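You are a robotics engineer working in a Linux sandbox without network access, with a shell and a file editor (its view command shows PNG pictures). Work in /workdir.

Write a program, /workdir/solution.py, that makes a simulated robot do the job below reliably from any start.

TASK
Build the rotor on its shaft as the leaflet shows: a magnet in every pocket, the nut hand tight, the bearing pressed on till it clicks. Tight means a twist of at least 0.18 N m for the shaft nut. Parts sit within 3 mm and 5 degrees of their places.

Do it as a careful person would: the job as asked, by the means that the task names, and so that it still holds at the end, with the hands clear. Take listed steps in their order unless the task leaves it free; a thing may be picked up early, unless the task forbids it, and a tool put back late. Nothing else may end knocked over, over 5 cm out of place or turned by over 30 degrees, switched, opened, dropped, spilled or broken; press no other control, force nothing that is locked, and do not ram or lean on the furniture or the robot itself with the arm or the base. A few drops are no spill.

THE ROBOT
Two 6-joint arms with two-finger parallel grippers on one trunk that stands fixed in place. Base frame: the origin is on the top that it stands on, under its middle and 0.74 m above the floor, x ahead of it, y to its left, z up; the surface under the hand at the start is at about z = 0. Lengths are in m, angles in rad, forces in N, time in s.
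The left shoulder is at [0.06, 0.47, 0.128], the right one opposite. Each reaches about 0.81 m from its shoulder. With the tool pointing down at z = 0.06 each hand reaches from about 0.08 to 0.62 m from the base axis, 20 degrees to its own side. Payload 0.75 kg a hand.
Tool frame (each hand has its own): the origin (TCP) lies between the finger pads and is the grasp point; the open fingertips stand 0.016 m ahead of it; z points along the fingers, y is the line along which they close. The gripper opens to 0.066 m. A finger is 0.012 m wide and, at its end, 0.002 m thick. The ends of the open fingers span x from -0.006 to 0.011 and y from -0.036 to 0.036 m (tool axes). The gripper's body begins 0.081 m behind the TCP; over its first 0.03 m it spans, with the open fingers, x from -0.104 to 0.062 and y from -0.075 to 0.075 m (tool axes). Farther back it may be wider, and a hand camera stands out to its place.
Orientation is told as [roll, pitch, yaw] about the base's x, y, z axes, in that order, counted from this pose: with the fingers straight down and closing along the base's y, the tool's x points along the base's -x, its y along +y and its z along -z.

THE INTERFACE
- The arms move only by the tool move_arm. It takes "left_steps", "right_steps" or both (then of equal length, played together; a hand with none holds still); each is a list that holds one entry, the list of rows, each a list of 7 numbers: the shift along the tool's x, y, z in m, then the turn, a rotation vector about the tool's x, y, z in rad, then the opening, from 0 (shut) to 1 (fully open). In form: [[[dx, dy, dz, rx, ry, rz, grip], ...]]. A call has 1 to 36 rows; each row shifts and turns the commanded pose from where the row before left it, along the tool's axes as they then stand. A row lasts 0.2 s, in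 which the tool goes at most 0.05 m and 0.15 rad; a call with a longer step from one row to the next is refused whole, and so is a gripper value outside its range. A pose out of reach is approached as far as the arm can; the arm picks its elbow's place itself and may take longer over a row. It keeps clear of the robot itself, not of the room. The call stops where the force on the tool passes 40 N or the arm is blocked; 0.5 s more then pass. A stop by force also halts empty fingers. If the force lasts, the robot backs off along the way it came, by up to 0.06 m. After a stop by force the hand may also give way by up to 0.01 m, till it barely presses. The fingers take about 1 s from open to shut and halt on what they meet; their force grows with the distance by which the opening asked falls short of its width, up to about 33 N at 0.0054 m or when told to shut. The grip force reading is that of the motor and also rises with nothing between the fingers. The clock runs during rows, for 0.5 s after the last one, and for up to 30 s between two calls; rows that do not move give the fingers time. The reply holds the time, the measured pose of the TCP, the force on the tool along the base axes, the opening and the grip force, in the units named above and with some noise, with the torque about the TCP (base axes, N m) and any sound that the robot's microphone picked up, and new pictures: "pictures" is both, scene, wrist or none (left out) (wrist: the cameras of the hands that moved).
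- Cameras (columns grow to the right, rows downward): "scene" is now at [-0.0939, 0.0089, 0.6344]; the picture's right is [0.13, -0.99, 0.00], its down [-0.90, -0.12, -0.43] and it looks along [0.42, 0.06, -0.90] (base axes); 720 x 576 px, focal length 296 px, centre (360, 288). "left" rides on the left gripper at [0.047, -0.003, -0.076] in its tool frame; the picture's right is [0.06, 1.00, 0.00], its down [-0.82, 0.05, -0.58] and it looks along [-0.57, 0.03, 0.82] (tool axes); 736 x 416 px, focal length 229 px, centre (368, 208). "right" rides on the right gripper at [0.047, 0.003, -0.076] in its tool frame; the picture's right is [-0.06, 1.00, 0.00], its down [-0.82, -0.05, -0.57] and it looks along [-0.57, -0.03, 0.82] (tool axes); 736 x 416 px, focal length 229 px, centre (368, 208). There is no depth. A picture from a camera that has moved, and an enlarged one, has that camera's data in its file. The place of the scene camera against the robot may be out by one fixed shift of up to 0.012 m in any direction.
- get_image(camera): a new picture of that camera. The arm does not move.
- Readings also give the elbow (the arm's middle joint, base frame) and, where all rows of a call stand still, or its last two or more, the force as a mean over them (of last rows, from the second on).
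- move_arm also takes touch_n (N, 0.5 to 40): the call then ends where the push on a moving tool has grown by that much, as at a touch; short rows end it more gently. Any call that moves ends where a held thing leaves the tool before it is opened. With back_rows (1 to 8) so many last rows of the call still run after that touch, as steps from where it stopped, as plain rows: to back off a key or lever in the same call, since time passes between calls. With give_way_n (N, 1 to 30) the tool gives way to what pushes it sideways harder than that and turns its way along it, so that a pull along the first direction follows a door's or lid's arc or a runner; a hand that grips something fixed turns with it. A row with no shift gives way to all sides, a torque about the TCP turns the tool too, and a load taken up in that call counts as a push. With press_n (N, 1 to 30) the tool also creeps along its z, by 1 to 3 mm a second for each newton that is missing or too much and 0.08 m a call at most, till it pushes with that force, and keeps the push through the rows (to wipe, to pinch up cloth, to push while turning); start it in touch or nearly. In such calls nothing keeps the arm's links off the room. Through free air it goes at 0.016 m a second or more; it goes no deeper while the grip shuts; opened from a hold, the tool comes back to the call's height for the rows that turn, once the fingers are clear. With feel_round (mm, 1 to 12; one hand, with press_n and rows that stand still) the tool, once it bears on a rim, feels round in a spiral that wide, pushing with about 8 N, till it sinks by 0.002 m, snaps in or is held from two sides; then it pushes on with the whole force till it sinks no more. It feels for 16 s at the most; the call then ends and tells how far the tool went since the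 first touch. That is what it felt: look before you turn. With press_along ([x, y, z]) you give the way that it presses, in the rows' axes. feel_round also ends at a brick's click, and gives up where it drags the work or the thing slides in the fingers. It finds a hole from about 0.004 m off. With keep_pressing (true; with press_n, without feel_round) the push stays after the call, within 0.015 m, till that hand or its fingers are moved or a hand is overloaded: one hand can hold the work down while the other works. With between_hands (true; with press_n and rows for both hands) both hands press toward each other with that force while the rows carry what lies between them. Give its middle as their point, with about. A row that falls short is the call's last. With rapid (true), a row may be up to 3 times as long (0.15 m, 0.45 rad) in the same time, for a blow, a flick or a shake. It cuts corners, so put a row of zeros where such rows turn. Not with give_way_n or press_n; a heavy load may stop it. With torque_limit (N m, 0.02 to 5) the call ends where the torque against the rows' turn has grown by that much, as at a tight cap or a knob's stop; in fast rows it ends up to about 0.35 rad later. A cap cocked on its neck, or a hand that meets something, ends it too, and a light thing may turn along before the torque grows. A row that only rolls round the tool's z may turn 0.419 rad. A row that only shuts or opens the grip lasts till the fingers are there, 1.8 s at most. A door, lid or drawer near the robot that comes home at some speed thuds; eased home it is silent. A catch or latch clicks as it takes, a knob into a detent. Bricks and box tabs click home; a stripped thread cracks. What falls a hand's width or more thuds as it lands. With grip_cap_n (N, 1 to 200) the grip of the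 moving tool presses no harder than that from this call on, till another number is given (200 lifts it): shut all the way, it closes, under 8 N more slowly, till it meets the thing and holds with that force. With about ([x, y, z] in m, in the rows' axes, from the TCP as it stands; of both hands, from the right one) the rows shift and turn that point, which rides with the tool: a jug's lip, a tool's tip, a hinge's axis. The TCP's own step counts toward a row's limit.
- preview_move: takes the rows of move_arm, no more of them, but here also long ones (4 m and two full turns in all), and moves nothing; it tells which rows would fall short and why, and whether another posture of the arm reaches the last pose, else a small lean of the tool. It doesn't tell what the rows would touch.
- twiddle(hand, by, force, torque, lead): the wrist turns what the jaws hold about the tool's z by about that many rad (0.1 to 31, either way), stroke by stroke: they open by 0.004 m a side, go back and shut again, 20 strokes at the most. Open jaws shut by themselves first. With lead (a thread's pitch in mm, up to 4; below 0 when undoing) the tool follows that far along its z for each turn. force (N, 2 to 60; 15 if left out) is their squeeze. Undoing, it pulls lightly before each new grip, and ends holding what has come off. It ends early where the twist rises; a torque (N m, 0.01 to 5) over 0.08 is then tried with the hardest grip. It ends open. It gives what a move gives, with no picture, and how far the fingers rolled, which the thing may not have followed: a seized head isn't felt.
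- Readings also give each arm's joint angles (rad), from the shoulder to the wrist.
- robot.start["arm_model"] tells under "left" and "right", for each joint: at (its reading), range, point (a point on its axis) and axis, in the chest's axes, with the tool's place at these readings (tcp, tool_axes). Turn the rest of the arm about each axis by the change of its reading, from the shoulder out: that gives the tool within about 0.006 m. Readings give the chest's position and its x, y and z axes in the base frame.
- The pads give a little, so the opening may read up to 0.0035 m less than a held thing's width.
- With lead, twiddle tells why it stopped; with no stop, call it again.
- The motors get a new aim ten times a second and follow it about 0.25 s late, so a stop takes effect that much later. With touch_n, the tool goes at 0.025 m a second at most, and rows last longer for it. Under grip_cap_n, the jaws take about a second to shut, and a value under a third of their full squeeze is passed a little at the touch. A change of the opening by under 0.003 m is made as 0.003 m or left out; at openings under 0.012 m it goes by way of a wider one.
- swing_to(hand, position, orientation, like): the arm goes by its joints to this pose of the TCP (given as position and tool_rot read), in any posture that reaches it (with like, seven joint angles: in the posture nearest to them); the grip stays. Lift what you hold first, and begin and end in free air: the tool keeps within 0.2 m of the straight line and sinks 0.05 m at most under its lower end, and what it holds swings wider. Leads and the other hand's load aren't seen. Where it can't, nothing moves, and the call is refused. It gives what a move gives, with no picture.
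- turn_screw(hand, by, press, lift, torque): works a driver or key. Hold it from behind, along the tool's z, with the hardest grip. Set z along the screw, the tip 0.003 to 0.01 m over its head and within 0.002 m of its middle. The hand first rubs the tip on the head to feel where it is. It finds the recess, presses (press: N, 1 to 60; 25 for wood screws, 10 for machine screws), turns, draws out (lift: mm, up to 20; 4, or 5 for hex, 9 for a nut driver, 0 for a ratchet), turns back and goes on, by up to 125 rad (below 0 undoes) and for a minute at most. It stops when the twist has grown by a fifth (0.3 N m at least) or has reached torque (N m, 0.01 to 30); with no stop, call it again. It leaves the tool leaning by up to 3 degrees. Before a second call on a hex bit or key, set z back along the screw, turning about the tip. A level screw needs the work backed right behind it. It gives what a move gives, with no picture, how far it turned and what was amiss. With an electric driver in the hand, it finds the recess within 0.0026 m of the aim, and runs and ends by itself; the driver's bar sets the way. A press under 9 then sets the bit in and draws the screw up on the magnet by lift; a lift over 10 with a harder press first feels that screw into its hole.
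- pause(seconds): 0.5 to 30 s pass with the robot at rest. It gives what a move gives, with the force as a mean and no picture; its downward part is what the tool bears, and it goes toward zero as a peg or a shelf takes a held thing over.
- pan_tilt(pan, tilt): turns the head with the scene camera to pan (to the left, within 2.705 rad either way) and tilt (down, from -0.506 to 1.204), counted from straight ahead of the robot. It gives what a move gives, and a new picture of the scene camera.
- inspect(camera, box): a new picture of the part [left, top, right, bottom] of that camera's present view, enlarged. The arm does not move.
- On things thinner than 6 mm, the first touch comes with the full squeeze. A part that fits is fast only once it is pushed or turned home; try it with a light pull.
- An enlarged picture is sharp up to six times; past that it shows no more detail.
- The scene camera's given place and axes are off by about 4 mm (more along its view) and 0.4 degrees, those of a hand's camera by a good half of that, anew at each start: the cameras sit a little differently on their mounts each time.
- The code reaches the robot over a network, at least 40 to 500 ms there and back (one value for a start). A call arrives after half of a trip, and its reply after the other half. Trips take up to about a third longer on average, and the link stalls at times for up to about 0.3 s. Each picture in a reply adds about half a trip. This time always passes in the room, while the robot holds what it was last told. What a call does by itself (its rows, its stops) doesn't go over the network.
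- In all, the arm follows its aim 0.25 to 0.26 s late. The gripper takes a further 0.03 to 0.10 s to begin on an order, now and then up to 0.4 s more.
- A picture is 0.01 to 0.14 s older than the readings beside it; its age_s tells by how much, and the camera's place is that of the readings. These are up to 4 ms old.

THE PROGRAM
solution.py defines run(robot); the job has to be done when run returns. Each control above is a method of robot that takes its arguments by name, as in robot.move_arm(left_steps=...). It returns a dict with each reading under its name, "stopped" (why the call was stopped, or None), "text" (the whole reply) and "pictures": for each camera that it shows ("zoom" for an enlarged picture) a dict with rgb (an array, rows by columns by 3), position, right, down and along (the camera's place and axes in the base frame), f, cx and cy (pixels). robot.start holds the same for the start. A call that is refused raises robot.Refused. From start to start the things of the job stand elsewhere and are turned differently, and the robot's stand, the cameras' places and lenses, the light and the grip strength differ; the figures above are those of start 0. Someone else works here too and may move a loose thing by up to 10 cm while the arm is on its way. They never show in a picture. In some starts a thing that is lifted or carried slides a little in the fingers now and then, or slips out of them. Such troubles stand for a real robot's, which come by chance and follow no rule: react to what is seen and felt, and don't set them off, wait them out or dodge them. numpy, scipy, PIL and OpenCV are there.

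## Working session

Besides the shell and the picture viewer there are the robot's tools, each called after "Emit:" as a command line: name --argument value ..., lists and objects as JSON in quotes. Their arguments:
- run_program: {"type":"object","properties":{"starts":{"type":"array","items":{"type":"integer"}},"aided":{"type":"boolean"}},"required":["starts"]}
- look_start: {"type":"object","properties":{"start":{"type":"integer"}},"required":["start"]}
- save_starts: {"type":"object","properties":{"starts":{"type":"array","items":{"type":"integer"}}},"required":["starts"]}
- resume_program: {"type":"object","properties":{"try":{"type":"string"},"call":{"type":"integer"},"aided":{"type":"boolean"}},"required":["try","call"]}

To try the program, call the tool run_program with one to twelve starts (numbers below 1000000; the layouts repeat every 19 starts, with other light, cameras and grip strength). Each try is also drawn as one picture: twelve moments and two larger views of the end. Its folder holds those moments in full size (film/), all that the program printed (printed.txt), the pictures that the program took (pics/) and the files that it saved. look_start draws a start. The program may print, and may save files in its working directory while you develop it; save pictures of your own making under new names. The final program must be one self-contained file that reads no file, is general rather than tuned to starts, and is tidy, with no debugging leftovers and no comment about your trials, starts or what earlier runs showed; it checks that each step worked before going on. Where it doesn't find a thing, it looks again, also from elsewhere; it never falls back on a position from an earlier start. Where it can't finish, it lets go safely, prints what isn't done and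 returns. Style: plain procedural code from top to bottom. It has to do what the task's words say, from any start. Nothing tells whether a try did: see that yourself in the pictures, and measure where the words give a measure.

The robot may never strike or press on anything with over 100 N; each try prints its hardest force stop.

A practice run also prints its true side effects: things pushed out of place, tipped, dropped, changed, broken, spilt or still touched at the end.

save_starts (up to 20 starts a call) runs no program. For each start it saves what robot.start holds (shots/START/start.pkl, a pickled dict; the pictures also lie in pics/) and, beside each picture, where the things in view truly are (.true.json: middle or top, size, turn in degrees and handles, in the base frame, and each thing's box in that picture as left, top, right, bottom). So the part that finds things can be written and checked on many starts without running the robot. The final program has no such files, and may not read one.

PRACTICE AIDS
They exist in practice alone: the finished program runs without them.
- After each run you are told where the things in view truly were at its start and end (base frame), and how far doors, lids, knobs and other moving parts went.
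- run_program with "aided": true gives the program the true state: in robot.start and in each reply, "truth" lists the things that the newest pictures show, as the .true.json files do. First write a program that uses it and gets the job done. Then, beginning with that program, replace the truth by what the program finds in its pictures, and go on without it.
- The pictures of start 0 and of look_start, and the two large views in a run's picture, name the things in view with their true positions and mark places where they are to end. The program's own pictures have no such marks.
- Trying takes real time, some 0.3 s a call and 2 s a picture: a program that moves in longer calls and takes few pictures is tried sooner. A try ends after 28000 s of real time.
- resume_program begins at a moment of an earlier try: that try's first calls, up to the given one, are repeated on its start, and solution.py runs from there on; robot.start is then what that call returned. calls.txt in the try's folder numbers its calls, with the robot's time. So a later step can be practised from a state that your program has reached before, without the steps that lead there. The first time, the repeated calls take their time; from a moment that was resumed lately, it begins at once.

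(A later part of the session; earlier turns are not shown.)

```bash
cd /workdir; cat dev/p6_plan.py dev/p7_handle.py
```

```text
# ---------------------------------------------------------------- choosing hand and grasp


def filled(xs, ys, zs):
    return cuboid(*(np.linspace(low, high, int((high - low) / 10) + 2) for low, high in (xs, ys)), zs)


CROSSBAR = filled((-35, 35), (-75, 75), (-75, -112))
BODY = np.vstack([CROSSBAR, filled((30, 65), (-12, 12), (-72, -100)), filled((-110, -30), (-24, 24), (-100, -150)),
                  cuboid((-35, 0, 35), (-35, 0, 35), (-150, -195, -240))])
POLE = np.vstack([cylinder(62, 0, 0), cylinder(62, 500, 500) - (0.175, 0, 0)])
ENOUGH = 0.003  # the least room that a pose has to leave


def on_rotor(job, P):
    return norm(P[:2, 3] - job.stand[:2, 3]) < 0.045 and P[2, 3] > COLLAR - 0.005


def fixtures(job):
    """The low things that are screwed to the table: the stand's base, the tray, the pegs' bar."""
    screw = cylinder(4.5, 0, 8)
    solids = [apply(job.stand, A_STAND.solid), apply(job.tray, A_TRAY.solid), apply(job.tray, TRAY_PLATE)]
    solids += [apply(job.stand, screw + (x, y, 0.0072)) for x, y in product((-0.043, 0.043), repeat=2)]
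    solids += [apply(job.tray, screw + (0, y, 0)) for y in (-0.081, 0.081)]
    solids += [np.vstack([cylinder(16, 0, 14), cylinder(6, 0, 21)]) + peg for peg in job.pegs]
    if len(job.pegs) == 2:
        x, y, _ = job.pegs[1] - job.pegs[0]
        solids += [np.vstack([PEG_FOOT @ rz(np.arctan2(y, x)).T + peg for peg in job.pegs]), screw + np.mean(job.pegs, 0)]
    return solids


def fixed_solids(job):
    bases = [cylinder(72, 0, 200) + arm.points[0] * (1, 1, 0) for arm in job.arms]
    return [POLE, *bases, *fixtures(job), *(np.vstack([sheet, sheet + (0.07, 0, 0.27)]) for sheet in job.sheets)]


def loose_solids(job, but=None):
    return [apply(P, part.solid) for part in LOOSE for P in job.lying[part.name] if P is not but]


def obstacles(job, but=None):
    """The planes that bound each solid on the table, but for the part at that pose, and the rotor if it is there."""
    sizes = [(8.3, 0, 98), (6.3, 0, 123)]
    if but is None or not on_rotor(job, but):
        sizes += [(28, 0, 88), (16, 0, 111)]
    solids = fixed_solids(job) + loose_solids(job, but) + [apply(job.stand, cylinder(*size)) for size in sizes]
    return [ConvexHull(points).equations for points in solids]


def clearance(solids, points):
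    return min((points @ planes[:, :3].T + planes[:, 3]).max(1).min() for planes in solids)


def room(arm, T, gap, solids):
    """How far the tool at this pose is from the nearest limit: a solid, the arm's reach, a joint's end,
    a pose that the arm has failed to reach."""
    corners = np.array(finger_solids(gap)).reshape(2, -1, 4, 3)
    fingers = apply(T, np.linspace(corners[:, :-1], corners[:, 1:], 4).reshape(-1, 3)) + 0.003 * UP
    body = apply(T, BODY)
    spare_turn = arm.limits[5, 1] - abs(roll(arm, T) - arm.offsets[5])
    if tilt(T) > 12 * DEG:
        joints = joints_for(arm, T)
        spare_turn = min(*(joints - arm.limits[:, 0]), *(arm.limits[:, 1] - joints), joints[4] - 0.3, 1.9 - abs(joints[3]))
    from_base = norm(((body if tilt(T) > 12 * DEG else apply(T, CROSSBAR)) - arm.shift - arm.points[0])[:, :2]).min() - 0.097
    from_barred = [norm(difference(T, B) * np.repeat((1, 0.05), 3)) - 0.04 for B in arm.barred]
    return min(clearance(solids, body), body[:, 2].min(), from_base, 3 * clearance(solids, fingers), spare_reach(arm, T),
               0.1 * (spare_turn - 4 * DEG), *from_barred)


def merit(room_left):
    """More room is better, but beyond 25 mm hardly so."""
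    return np.minimum(room_left, 0.025 + 0.05 * (room_left - 0.025))


def open_for(part):
    return min(part.width + 0.012, FULL_GAP)


def grasp_pose(part, P, turn):
    """The tool's pose to hold the part that is at P, turned so far about the part's axis."""
    return P @ pose(axes=rz(turn)) @ hand_pose((part.pad, 0, part.tips + TIPS), 0)


def grasp_turns(part):
    return np.arange(0, 360, part.period if part is A_NUT or part is A_MAGNET else 10) * DEG


def rooms(job, arm, part, P, rise):
    """The room at P and on the way up from there, for each of the part's grasps."""
    solids = obstacles(job, P)
    tools = [grasp_pose(part, P, turn) for turn in grasp_turns(part)]
    return np.array([min(room(arm, T, open_for(part), solids), spare_reach(arm, shifted(T, rise * UP))) for T in tools])


def best_turn(job, arm, part, P, seat):
    """The grasp with the most room for taking the part and for mounting it, or else for taking it.
    Gives its turn, the room for taking and the room for both."""
    to_take = rooms(job, arm, part, P, 0.025)
    to_mount = rooms(job, arm, part, seat, 0.04 if part is A_MAGNET else SHAFT_TIP + 0.006 - seat[2, 3])
    both = np.minimum(to_take, to_mount if part.name in KEYWAYS else to_mount.max())
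    swings = np.abs([roll(arm, grasp_pose(part, P, turn)) - arm.joints[5] for turn in grasp_turns(part)])
    best = np.argmax(merit(both if both.max() > ENOUGH else to_take) - 0.0005 * swings)
    return grasp_turns(part)[best], to_take[best], both[best]


def choose(job, part, seat):
    """The hand and the part of this kind that suit each other best, and whether that hand can mount it at once."""
    options = []
    for arm, P in product(job.arms, job.lying[part.name]):
        _, to_take, both = best_turn(job, arm, part, P, seat)
        ease = min(0.12, *(spare_reach(arm, grasp_pose(part, Q, 0)) for Q in (P, seat)))
        options.append((both > ENOUGH, merit(both if both > ENOUGH else to_take) + 0.03 * ease, arm, P))
    at_once, _, arm, P = max(options, key=lambda option: option[:2])
    return arm, P, at_once


def levelled(part, P):
    """The pose in which the part stands exactly upright where it is at P."""
    middle = apply(P, part.height / 2 * UP)
    return pose(middle - part.height / 2 * UP, rz(np.arctan2(P[1, 0], P[0, 0])))


def is_handy(job, part, P):
    """Whether either hand could take the part at P or, if it isn't upright, one of them could set it up."""
    if abs(P[2, 2]) < 0.9:
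        return plan_fetch(job, part, P).sets_up
    return min(rooms(job, arm, part, levelled(part, P), 0.025).max() for arm in job.arms) > 2 * ENOUGH


def free_spots(job, near):
    """Bare places on the table. Those come first that are near, open, and in reach of both hands."""
    solids = obstacles(job)
    spots = np.array([spot for spot in grid(0.36, 0.024) + (0.2, 0, 0) if 0 < spot[0] < 0.42])
    gaps = np.array([clearance(solids, spot[None] + 0.002 * UP) for spot in spots])
    patches = sample(job.view.image, project(job.view, spots[:, None] + grid(0.032, 0.004)))
    bare = (gaps > 0.04) & (np.ptp(patches, axis=1).max(1) < 0.3 * patches.mean((1, 2)))
    reach = np.array([min(spare_reach(arm, hand_pose(spot + 0.07 * UP, 0)) for arm in job.arms) for spot in spots])
    costs = norm(spots - near * (1, 1, 0)) - 3 * np.minimum(reach, 0.025) - 3 * np.minimum(gaps, 0.07)
    return spots[bare][np.argsort(costs[bare])]


def plan_put(job, arm, part, held, axes, gap):
    """The tool's pose to put the held part down at a free spot, with these axes but for a turn about
    the vertical: where it is handy, or else where there is room."""
    solids, middle, fallback = obstacles(job), part.height / 2 * UP, []
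    for spot in free_spots(job, arm.tool[:3, 3])[:100]:
        options = []
        for angle in np.arange(0, 360, 30) * DEG:
            P = pose(spot - rz(angle) @ axes @ middle, rz(angle) @ axes)
            T = shifted(P, -apply(P, part.solid)[:, 2].min() * UP) @ inv(held)
            options.append((merit(room(arm, T, gap, solids)) - 0.001 * abs(roll(arm, T)), T))
        for worth, T in sorted(options, key=lambda option: -option[0])[:4]:
            if worth > 2 * ENOUGH:
                if is_handy(job, part, T @ held):
                    return T
                fallback.append(T)
    if not fallback:
        raise Trouble("there is no room to put the %s down" % part.name)
    return fallback[0]


def fetch_options(job, arm, part, P, spare, aside):
    """Grips on a part however it lies, with the opening so much wider than it, and so far (a share of
    its length) off its middle. Best are those after which a turn about the closing line sets it up."""
    solids, corners, middle = obstacles(job, P), apply(P, part.solid), apply(P, part.height / 2 * UP)
    lines = [P[:3, :3] @ rz(a * DEG)[:, 1] for a in range(0, 360, 90 if part is A_MAGNET else 30 if part is A_NUT else 10)]
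    for y, pitch in product(lines + [P[:3, 2], -P[:3, 2]], np.array([0, 40, -47]) * DEG):
        slope, y = abs(y[2]), unit(y * (1, 1, 0))
        if slope > 0.6:
            continue
        x, gap = np.cross(UP, y), min(np.ptp(corners @ y) + spare, FULL_GAP)
        turns = np.arctan2(P[:3, 2] @ x, P[2, 2]) + np.pi * np.arange(-1, 2)
        turns = [turn for turn in turns if -53 * DEG < pitch + turn < 46 * DEG and abs(P[:3, 2] @ y) < 0.6]
        axes = rot(pitch * y) @ np.c_[x, y, -UP]
        T = pose(middle + aside * np.ptp(corners @ x) * x, axes) @ pose((-0.0035, 0, 0.006 - TIPS))
        lowest = min(apply(T, finger)[:, 2].min() for finger in finger_solids(gap))
        T = shifted(T, -axes[:, 2] * max(0, corners[:, 2].min() - lowest) / np.cos(pitch))
        worth = merit(min(room(arm, shifted(T, -back * axes[:, 2]), gap, solids) for back in (0, 0.03)))
        sets_up = bool(turns) and worth > (2 * ENOUGH if pitch != 0 else 0)
        turn = rot(turns[0] * y) if sets_up and abs(turns[0]) > 10 * DEG else np.eye(3)
        yield SimpleNamespace(worth=worth + 0.03 * sets_up - 0.03 * slope - 0.005 * abs(pitch), arm=arm, tool=T, gap=gap, turn=turn, sets_up=sets_up)


def plan_fetch(job, part, P):
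    """The best grip on a part however it lies. Narrow ones are tried only where it is cramped."""
    options = []
    for spare, aside in [(0.012, 0), (0.007, 0), (0.007, 0.3), (0.007, -0.3)][:4 if part is A_MAGNET else 2]:
        options += [option for arm in job.arms for option in fetch_options(job, arm, part, P, spare, aside)]
        best = max(options, key=lambda option: option.worth)
        if best.worth > ENOUGH:
            break
    return best


# ---------------------------------------------------------------- taking and putting down


def see_keyway(view, part, T):
    """The part's pose, turned so that its x points to its keyway."""
    options, scores = turned(T, np.arange(0, 360, part.period or 3)), []
    for P in options:
        offset, contrast, _, _ = measure(view, P, KEYWAYS[part.name], 0.8 * MM)
        scores.append(np.sum(np.sqrt(contrast) * np.exp(-(offset / (0.5 * MM)) ** 2)))
    log('keyway', np.sort(scores)[::-1][:8] / len(part.detail))  #D
    return fit(view, options[np.argmax(scores)], np.vstack([part.outline, part.detail]), (1, 1, 1, 0.3, 0.3, 5), (0.8, 0.6, 0.5, 0.4))


def see_lying(arm, part, P, half):
    """The pose of the part that lies upright, if the hand's camera finds it within half of P."""
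    view = hand_view(arm, P[:3, 3] + part.height / 2 * UP, max(part.radius, part.height / 2) + half)
    share, T = locate(view, part, [P[:3, 3]], half, max(0.001, part.radius / 25), 6)[0]
    log('lying', part.name, '%.2f' % share, xyh(T), truth_of(part, T))  #D
    if share < 0.6:
        return None
    if part.name in KEYWAYS:
        return see_keyway(view, part, T)
    return min(turned(T, np.arange(0, 360, part.period or 10)), key=lambda Q: abs(wrap(heading(Q) - heading(P))))


def holds(arm, part):
    return abs(arm.gap + 0.0008 - part.width) < 0.003


def see_held(arm, part, held, just_taken=False):
    """The part's pose in the tool's frame. Just taken, it is at the height at which it lay; later it may have slid."""
    if not holds(arm, part):
        raise Slipped
    view = hand_view(arm, apply(arm.tool @ held, (0, 0, part.height / 2)), max(part.radius, part.height / 2) + 0.01)
    view.camera, view.hidden[:] = arm.mount, 0
    edges = part.outline if just_taken else np.vstack([part.outline, part.detail])
    slides = np.arange(-3, max(10, (part.height - part.tips) / MM), 1.5)
    if just_taken:
        doubt, changes = (2, 0.5, 0.5, 0.4, 0.4, 3), [(x, 0) for x in (0, 0.7, -0.7, 1.5, -1.5)]
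    else:
        doubt, changes = (0.4, 0.5, 1.5, 0.5, 0.5, 1.5), [(0, z) for z in slides]
    results = []
    for x, z in changes:
        T = fit(view, shifted(held, (x * MM, 0, z * MM)), edges, doubt, (1, 0.6, 0.5, 0.4))
        results.append((closeness(view, T, edges) - 0.02 * abs(x) - 0.01 * min(abs(z), 8), T))
    if not just_taken and max(share for share, _ in results) < 0.55:
        T = closest_fit(view, turned(held, range(-9, 10, 3)), edges, cuboid(np.arange(-5, 6), [0], slides), (1, 0.5, 1.5, 1, 3, 3))
        results.append((closeness(view, T, edges) - 0.15, T))
    share, T = max(results, key=lambda entry: entry[0])
    log('held', part.name, '%.2f %.2f' % (share, support(view, T, edges)[0]), (difference(T, held) / U).round(1), 'in hand', T[:3, 3] / MM, 'at', xyh(arm.tool @ T), truth_of(part, arm.tool @ T))  #D
    return T if share > 0.3 else held


def use(job, arm):
    job.last = arm
    for other in job.arms:
        if other is not arm:
            park(other)


def forget(job, part, P):
    job.lying[part.name] = [Q for Q in job.lying[part.name] if Q is not P]


def let_go(arm, gap):
    """Opens to the gap and takes the hand up."""
    relax(arm)
    set_opening(arm, gap)
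    move(arm, within_reach(arm, at_height(arm.tool, max(0.15, arm.tool[2, 3]))), 0.01)


def lifts(arm):
    """Takes up what has just been gripped, unless a light pull shows that it is fast."""
    start = arm.tool
    for rise in (0.005, 0.009):
        move(arm, shifted(start, rise * UP), learn=False, rest=3)
        state(arm, 'lift', shifted(start, rise * UP))  #D
        if upward_force(arm) < -10 and arm.tool[2, 3] < start[2, 3] + rise / 2:
            return False
    move(arm, shifted(start, 0.025 * UP), 0.006, rest=1)
    return True


def go_over(job, arm, part, P, seat):
    """Takes the open hand over the part. Tells whether the arm gets there."""
    grasp = grasp_pose(part, P, best_turn(job, arm, part, P, seat)[0])
    over = at_height(grasp, max(0.075, P[2, 3] + part.height + 0.035))
    arm.opening = open_for(part)
    travel(arm, over)
    if "as far as the arm can" in arm.reply["text"] and norm(arm.tool[:3, 3] - over[:3, 3]) > 0.008:
        arm.barred.append(grasp)
        return False
    return True


def take(job, arm, part, P, seat):
    """Picks up the upright part under the hand, that was seen at P. Gives its pose in the tool's frame, or None."""
    hover = arm.tool[2, 3]
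    forget(job, part, P)
    P = see_lying(arm, part, P, 0.008 if part is A_MAGNET else 0.02)
    if P is None:
        return None
    turn = best_turn(job, arm, part, P, seat)[0]
    above = shifted(grasp_pose(part, P, turn), (part.height - part.tips + 0.005) * UP)
    if abs(roll(arm, above) - arm.joints[5]) > 25 * DEG:
        travel(arm, at_height(above, hover))
    else:
        move(arm, at_height(above, hover), rest=0, learn=False)
    move(arm, above, 0.01)
    settle(arm, above, (1, 2, 1), 4)
    P = see_lying(arm, part, P, 0.005)
    if P is None:
        return None
    grasp = grasp_pose(part, P, turn)
    if not glide(arm, grasp, 0.8):
        return None
    state(arm, 'settled', grasp)  #D
    set_opening(arm, 0)
    state(arm, 'shut', grasp)  #D
    if not holds(arm, part):
        return None
    held = inv(arm.tool) @ P
    held[1, 3] = 0
    held = see_held(arm, part, held, just_taken=True)
    move(arm, shifted(grasp, 0.025 * UP), 0.006, rest=1)
    return held


def put_down(arm, part, held, T, gap):
    """Lowers the tool to the pose and on till the part bears on the table, and lets go. Gives the part's pose."""
    travel(arm, shifted(T, 0.03 * UP))
    touch_down(arm, T, -UP, 0.012)
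    if arm.gap < 0.002:
        raise Slipped
    P = arm.tool @ held
    let_go(arm, gap)
    return shifted(P, -apply(P, part.solid)[:, 2].min() * UP)


def relay(job, arm, part, held):
    """Puts the upright part down where either hand can take it."""
    T = plan_put(job, arm, part, held, np.eye(3), open_for(part))
    job.lying[part.name].append(levelled(part, put_down(arm, part, held, T, open_for(part))))
```

```bash
cd /workdir; cat dev/p8_mount.py dev/p9_z_run.py
```

```text
# ---------------------------------------------------------------- mounting


def wiggle(arm, T, radius, twist):
    """Presses toward the pose while circling round it and twisting to and fro."""
    path = []
    for s in np.linspace(0, 1, 24):
        a, r = 6 * np.pi * s, radius * min(1, 0.25 + s, 8 * (1 - s))
        path.append(joints_for(arm, nudged(T, np.array([r * np.cos(a), r * np.sin(a), 0, 0, 0, twist * np.sin(5 * np.pi * s)]))))
    drive(arm, path, learn=False)


def lower(arm, held, seat, step, wiggles):
    """Takes the held part down to the seat, wiggling it where it catches. Gives how far above the seat it stays."""
    tries, height = 0, (arm.tool @ held)[2, 3]
    while height > seat[2, 3] + 0.0012:
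        goal = max(min(seat[2, 3] - 0.0005, height - 0.003), height - step)
        move(arm, at_height(seat, goal) @ inv(held), 0.003, learn=False, rest=3)
        state(arm, 'lower %.1f' % (goal / MM), at_height(seat, goal) @ inv(held))  #D
        before, height = height, (arm.tool @ held)[2, 3]
        if height > seat[2, 3] + 0.0012 and before - height < 0.4 * (before - goal):
            if tries == wiggles or height < seat[2, 3] + 0.0025:
                break
            tries += 1
            wiggle(arm, at_height(seat, height - 0.005) @ inv(held), (0.8 + 0.6 * tries) * MM, (0.5 + tries) * DEG)
            state(arm, 'wiggled', at_height(seat, height - 0.005) @ inv(held))  #D
            height = (arm.tool @ held)[2, 3]
    log('reached', '%.1f' % (height / MM))  #D
    return height - seat[2, 3]


def turn_seat(job, arm, part, held, seat):
    """Of the seat's equal turns, the one that leaves the hand the most room."""
    solids = obstacles(job, seat)
    options = [seat] if part.name in KEYWAYS else turned(seat, grasp_turns(part) / DEG)

    def worth(S):
        tool = S @ inv(held)
        camera_outside = (S[:3, 3] - job.stand[:3, 3])[:2] @ tool[:2, 0] > 0.01
        return merit(room(arm, tool, open_for(part), solids)) + 0.02 * camera_outside

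    return max(options, key=worth)


def slide_on(job, arm, part, held, seat):
    """Brings the part over the shaft's tip, takes it down as far as it goes, and lets go."""
    travel(arm, at_height(seat, SHAFT_TIP + 0.018) @ inv(held))
    held = see_held(arm, part, held)
    glide(arm, at_height(seat, SHAFT_TIP + 0.004) @ inv(held), 1)
    glide(arm, at_height(seat, 0.112 if part is A_BEARING else 0.101) @ inv(held), 0.6)
    state(arm, 'over', at_height(seat, 0.101) @ inv(held))  #D
    lower(arm, held, seat, 0.006, 4)
    let_go(arm, open_for(part))


def see_stack(job, arm, held=None):
    """The hand's view of the mounted stack, and the stack's pose in it."""
    stack = at_height(job.stand, STACK_FOOT)
    view = hand_view(arm, stack[:3, 3] + 0.025 * UP, 0.035)
    if held is not None:
        hide(view, apply(arm.tool @ held, A_MAGNET.solid), 5)
    hide(view, apply(job.stand, cylinder(8.3, 81, 122)), 3)
    T = fit(view, stack, STACK, (1.5, 1.5, 0.5, 0.2, 0.2, 3), (2, 1.5, 1, 0.6, 0.5, 0.4))
    log('stack', '%.2f' % support(view, T, STACK)[0], xyh(T), truth_of(A_STACK, T))  #D
    return view, T if support(view, T, STACK)[0] > 0.6 else stack


def drop_in(job, arm, part, held, seat):
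    """Sets the magnet into its pocket and lets go. Where it misses the pocket, it tries a little to the side."""
    in_stack = inv(at_height(job.stand, STACK_FOOT)) @ seat
    travel(arm, at_height(seat, STACK_TOP + 0.02) @ inv(held))
    for x, y in [(0, 0), (0, 0), (0.8, 0), (-0.8, 0), (0, 0.6), (0, -0.6), (1.6, 0), (-1.6, 0), (2.4, 0), (-2.4, 0)]:
        held = see_held(arm, part, held)
        pocket = see_stack(job, arm, held)[1] @ in_stack @ pose((x * MM, y * MM, 0))
        glide(arm, at_height(pocket, STACK_TOP + 0.002) @ inv(held), 0.5)
        state(arm, 'over', at_height(pocket, STACK_TOP + 0.002) @ inv(held))  #D
        if lower(arm, held, at_height(pocket, STACK_TOP - 0.01), 0.005, 1) < 0.005:
            let_go(arm, open_for(part))
            return
        move(arm, at_height(seat, STACK_TOP + 0.02) @ inv(held), 0.005)
    relay(job, arm, part, held)


def see_on_shaft(job, arm, part, low, high):
    """The part's pose, if it is on the shaft between these heights."""
    view = hand_view(arm, job.stand[:3, 3] + (low + high + part.height) / 2 * UP, part.radius + 0.008 + (high - low) / 4)
    hide(view, apply(job.stand, cylinder(6.3, min((high + part.height) / MM, 112), 122)), 3)
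    edges = NUT_CROWN if part is A_NUT else part.outline
    poses = turned(job.stand, np.arange(0, part.period or 1, 4))
    T = closest_fit(view, poses, edges, grid(0.002, 0.001, np.arange(low, high, MM)), (1, 1, 1.5, 0.3, 0.3, 5))
    hide(view, apply(job.stand, cylinder(8.3 if T[2, 3] < 0.085 else 6.3, (T[2, 3] + part.height) / MM, 122)), 3)
    log('on shaft', part.name, '%.2f %.2f' % (closeness(view, T, edges), support(view, T, edges)[0]), xyh(T), truth_of(part, T))  #D
    return T if closeness(view, T, edges) > 0.42 and coloured_like(view, part, T) else None


def pocket_is_filled(job, arm, seat):
    """A magnet's end is as light as the stack's top, an empty pocket is dark. Nor may the magnet stand out."""
    view, stack = see_stack(job, arm)
    pocket = stack @ inv(at_height(job.stand, STACK_FOOT)) @ seat
    inside, around = (np.median(sample(view.image, project(view, apply(pocket, cuboid(xs, np.arange(-6, 7), [32])))[None]))
                      for xs in ((-1.5, 0, 1.5), (-4.2, 4)))
    scores = [closeness(view, shifted(pocket, z * MM * UP), MAGNET_END) for z in range(25)]
    log('pocket', '%.0f %.0f' % (inside, around), '%.2f %.2f' % (max(scores[:4]), max(scores[4:])), np.argmax(scores))  #D
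    return inside > 0.7 * around and max(scores[4:]) < max(max(scores[:4]) + 0.2, 0.7)


def is_seated(job, arm, part, seat):
    """Looks from above whether the part is in its place."""
    if part is A_MAGNET:
        return pocket_is_filled(job, arm, seat)
    P = see_on_shaft(job, arm, part, seat[2, 3] - 0.002, 0.112)
    return P is not None and P[2, 3] < seat[2, 3] + 0.004


# ---------------------------------------------------------------- tightening the nut and pressing the bearing

TIGHT = 0.32  # N m, leaving the joint's friction and a margin over the 0.18 that is asked


def twist(arm):
    return arm.reply[arm.name + "_ft_torque"][2]


def rolled(arm, T, angle):
    """The pose, turned about its own z so that the last joint reads this angle."""
    return T @ pose(axes=rz(angle - joints_for(arm, T)[5]))


def roll_range(job, arm):
    """The widest range of the last joint in which the hand has room to turn on the nut."""
    solids, start = obstacles(job, at_height(job.stand, NUT_SEAT)), over_shaft(job, NUT_SEAT)
    angles = np.arange(-165, 166, 5) * DEG
    free = [min(room(arm, T, open_for(A_NUT), solids), spare_reach(arm, at_height(T, 0.14))) > ENOUGH
            for T in (rolled(arm, start, angle) for angle in angles)]
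    ends = np.flatnonzero(np.diff(np.r_[False, free, False])).reshape(-1, 2)
    first, last = ends[np.diff(ends).argmax()] if len(ends) else (0, 1)
    return angles[first], angles[last - 1]


def over_shaft(job, z):
    """The tool's pose with its fingertips at this height on the shaft's axis."""
    return hand_pose(job.stand[:3, 3] + (z + TIPS) * UP, 0)


def grip_nut(job, arm, z, low):
    """Grips the nut, whose underside is near z, by its flats, with the last joint as near to low as may be.
    Gives the tool's pose for that grip, and the nut's height as this hand sees it."""
    nut = see_on_shaft(job, arm, A_NUT, z - 0.004, z + 0.005)
    flats = arm.joints[5]
    if nut is not None:
        z, flats = (z + nut[2, 3]) / 2, joints_for(arm, hand_pose(nut[:3, 3], heading(nut)))[5]
    grasp = rolled(arm, over_shaft(job, z + 0.0035), low + (flats - low) % (60 * DEG))
    move(arm, at_height(grasp, max(arm.tool[2, 3] - 0.001, grasp[2, 3])), learn=False)
    if arm.tool[2, 3] > grasp[2, 3] + 0.003:
        glide(arm, grasp, 0)
    settle(arm, grasp, (1.5, 1.5, 2), 6)
    set_opening(arm, 0)
    state(arm, 'gripped', grasp)  #D
    return grasp, z


def tighten(arm, T, high):
    """Turns on in small steps as long as the nut resists. Tells whether it is tight."""
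    goal = arm.joints[5]
    for step in range(30):
        goal += 0.03
        if goal > high + 0.1 or not holds(arm, A_NUT) or step > 3 and twist(arm) < 0.09:
            return False
        drive(arm, [joints_for(arm, rolled(arm, T, goal))], rest=3, learn=False)
        log('tighten', 'j6 %.1f' % (arm.joints[5] / DEG), twist(arm), arm.gap)  #D
        if twist(arm) > TIGHT or twist(arm) > 0.8 * TIGHT and arm.gap > A_NUT.width - 0.0003:
            return True
    return False


def turn_nut(arm, grasp, high, press, stride):
    """One stroke on the gripped nut, pressing so far (m) beyond the thread's lead. Tells whether the nut is tight."""
    first = arm.joints[5]
    while arm.joints[5] < high - 0.15 and holds(arm, A_NUT):
        start = arm.joints[5]
        path = [joints_for(arm, rolled(arm, shifted(grasp, -(press + PITCH * (a - first) / (2 * np.pi)) * UP), a))
                for a in np.arange(start, high, stride)[1:34]]
        free = drive(arm, path, learn=False, torque_limit=0.16) and twist(arm) < 0.12
        state(arm, 'turned %.0f twist %.2f' % ((arm.joints[5] - start) / DEG, twist(arm)), true_pose(arm, path[-1]))  #D
        if not free and tighten(arm, shifted(grasp, -PITCH * (arm.joints[5] - first) / (2 * np.pi) * UP), high):
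            return True
        if arm.joints[5] < start + 0.02:
            break
    return False


def screw_down(job):
    """Runs the nut down stroke by stroke and tightens it."""
    arm = max(job.arms, key=lambda arm: np.ptp(roll_range(job, arm)) + 50 * min(spare_reach(arm, over_shaft(job, 0.1)), 0.06) + (arm is job.last))
    low, high = roll_range(job, arm)
    log('screw', arm.name, [np.array(roll_range(job, a)) / DEG for a in job.arms])  #D
    use(job, arm)
    arm.opening, z, left = open_for(A_NUT), THREAD_START, THREAD_START - NUT_SEAT
    if norm(arm.tool[:2, 3] - job.stand[:2, 3]) > 0.02:
        travel(arm, rolled(arm, over_shaft(job, 0.135), low))
    for stroke in range(int(80 / max(high - low - 30 * DEG, 0.5))):
        grasp, z = grip_nut(job, arm, z, low)
        first = arm.joints[5]
        try:
            tight = turn_nut(arm, grasp, high, 0.002 * (stroke == 0), 0.14 if left > 0.002 else 0.06)
        except Slipped:
            tight = False
        lead = PITCH * (arm.joints[5] - first) / (2 * np.pi)
        z, left = z - lead, left - lead
        log('stroke', stroke, 'z %.1f left %.1f' % (z / MM, left / MM))  #D
        relax(arm)
        set_opening(arm, open_for(A_NUT))
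        if tight:
            let_go(arm, open_for(A_NUT))
            if z > NUT_SEAT + 0.004:
                raise Trouble("the nut binds before it is down")
            return
    raise Trouble("the nut does not get tight")


def press_home(job):
    """Presses on the bearing's inner ring with the fingertips, harder and harder, till it clicks."""
    on_top = over_shaft(job, BEARING_CATCH + A_BEARING.height)
    solids = obstacles(job, at_height(job.stand, BEARING_SEAT))
    options = [(arm, T @ pose((-0.0035, 0, 0))) for arm in job.arms for T in turned(on_top, range(0, 360, 20))]
    arm, T = max(options, key=lambda pair: merit(room(*pair, 0.044, solids)) + 0.01 * (pair[0] is job.last) - 0.002 * abs(roll(*pair) - pair[0].joints[5]))
    use(job, arm)
    for _ in range(3):
        travel(arm, shifted(T, 0.02 * UP))
        set_opening(arm, 0.0145)
        settle(arm, shifted(T, 0.02 * UP), (1, 2, 1), 4)
        glide(arm, shifted(T, 0.002 * UP), 0.6)
        clicked = False
        for force in range(6, 35, 4):
            pressed = push(arm, T, force)
            state(arm, 'push %d' % force, T)  #D
            clicked = "snap" in arm.reply["text"] or "click" in arm.reply["text"]
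            if clicked or not pressed:
                break
        let_go(arm, 0.0145)
        set_opening(arm, open_for(A_BEARING))
        P = see_on_shaft(job, arm, A_BEARING, BEARING_SEAT - 0.002, 0.112)
        if clicked or P is not None and P[2, 3] < (BEARING_SEAT + BEARING_CATCH) / 2 - 0.0003:
            return
    raise Trouble("the bearing does not click")


# ---------------------------------------------------------------- the job


HEAD_POSES = [(0.0, 1.15), (0.35, 1.0), (-0.35, 1.0)]  # pan, tilt
WANTED = [(A_STAND, 1, 0), (A_TRAY, 1, 0), (A_DISC, 2, PEG), (A_STACK, 1, 0), (A_BEARING, 1, 0), (A_NUT, 1, 0)]  # how many, how high


def find_things(job):
    """Finds the things on the table, with the head turned another way if some aren't seen.
    Loose parts that are still missing are searched for with the hands' cameras when their turn comes."""
    found = {part.name: [] for part, _, _ in WANTED}
    for job.head in HEAD_POSES:
        job.first_view = job.view = survey(job)
        job.sheets = hide_sheets(job.view)
        for part, count, rest in WANTED:
            found[part.name] = max(find_in_scene(job.view, part, count, rest), found[part.name], key=len)
        if all(len(found[part.name]) == count for part, count, _ in WANTED):
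            break
    if not found["stand"] or not found["tray"]:
        raise Trouble("the shaft's stand or the magnets' tray is not to be seen")
    job.stand, job.tray = (pose(T[:3, 3] * (1, 1, 0), rz(heading(T))) for T in found["stand"] + found["tray"])
    job.lying = dict(found, magnet=[job.tray @ T for T in TRAY_SLOTS])
    job.pegs = [P[:3, 3] * (1, 1, 0) for P in job.lying["disc"]]
    job.homes = loose_solids(job)
    job.built = [apply(job.stand, cylinder(*size)) for size in STAND_SOLIDS]


def prepare(job):
    """Finds the things, calibrates both arms on the stand, and sees where the shaft's key is."""
    find_things(job)
    views = []
    for arm in job.arms[::-1]:
        use(job, arm)
        views += calibrate(arm, job.stand)
    job.stand = face_key(job.stand, views)


def bring(job, part, place):
    """Takes a part of this kind to its place on the stand."""
    seat = job.stand @ place
    astray = None
    for _ in range(12):
        if astray is not None or not job.lying[part.name]:
            recover(job, part, job.stand[:3, 3] if astray is None else astray, seat)
        arm, P, at_once = choose(job, part, seat)
        use(job, arm)
        astray = None
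        if not go_over(job, arm, part, P, seat):
            continue
        try:
            held = take(job, arm, part, P, seat)
            if held is None:
                let_go(arm, open_for(part))
                astray = P[:3, 3]
            elif not at_once:
                relay(job, arm, part, held)
            else:
                (drop_in if part is A_MAGNET else slide_on)(job, arm, part, held, turn_seat(job, arm, part, held, seat))
                if is_seated(job, arm, part, seat):
                    break
                astray = arm.tool[:3, 3]
        except Slipped:
            log('SLIPPED', xyh(arm.tool))  #D
            astray = arm.tool[:3, 3]
            let_go(arm, open_for(part))
            if norm(astray[:2] - seat[:2, 3]) < 0.02 and is_seated(job, arm, part, seat):
                break
    else:
        raise Trouble("the %s does not get to its place" % part.name)
    job.built.append(apply(seat, part.solid))


STEPS = [("first disc", bring, A_DISC, pose(COLLAR * UP)),
         ("stack", bring, A_STACK, pose(STACK_FOOT * UP)),
         *(("magnet %d" % (k + 1), bring, A_MAGNET, pose(STACK_FOOT * UP) @ pocket) for k, pocket in enumerate(POCKETS)),
         ("second disc", bring, A_DISC, pose(STACK_TOP * UP)),
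         ("nut", bring, A_NUT, pose(THREAD_START * UP)),
         ("tightening the nut", screw_down),
         ("bearing", bring, A_BEARING, pose(BEARING_CATCH * UP)),
         ("pressing the bearing", press_home)]


def build(job):
    while job.steps:
        _, action, *details = job.steps[0]
        log('=====', job.steps[0][0], 'checkpoint', DBG.n); checkpoint(job)  #D
        action(job, *details)
        job.steps.pop(0)
    for arm in job.arms:
        park(arm)


def set_down(job, arm):
    """Lowers what the hand still holds onto a bare place, unless it is on the shaft."""
    on_shaft = norm(arm.tool[:2, 3] - job.stand[:2, 3]) < 0.03 and arm.tool[2, 3] < SHAFT_TIP + TIPS
    for spot in [] if on_shaft else free_spots(job, arm.tool[:3, 3])[:1]:
        T = pose(spot + 0.05 * UP, arm.tool[:3, :3])
        travel(arm, shifted(T, 0.02 * UP))
        touch_down(arm, T, -UP, 0.045)


def withdraw(job, arm):
    """Lets go as gently as may be and takes the hand away."""
    failures = Trouble, Slipped, job.robot.Refused
    if arm.opening == 0 and arm.gap > 0.002:
        with suppress(*failures):
            set_down(job, arm)
    with suppress(*failures):
        let_go(arm, min(arm.gap + 0.012, FULL_GAP))
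        park(arm)


def run(robot):
    arms = [make_arm(robot, name) for name in ("left", "right")]
    job = SimpleNamespace(robot=robot, arms=arms, last=None, steps=list(STEPS))
    try:
        prepare(job)
        build(job)
    except (Trouble, Slipped, robot.Refused) as trouble:
        log('TROUBLE', repr(trouble), traceback.format_exc())  #D
        print("Not done:", ", ".join(step[0] for step in job.steps), "-", str(trouble) or "a part has slipped")
        for arm in sorted(arms, key=lambda arm: arm is not job.last):
            withdraw(job, arm)
```

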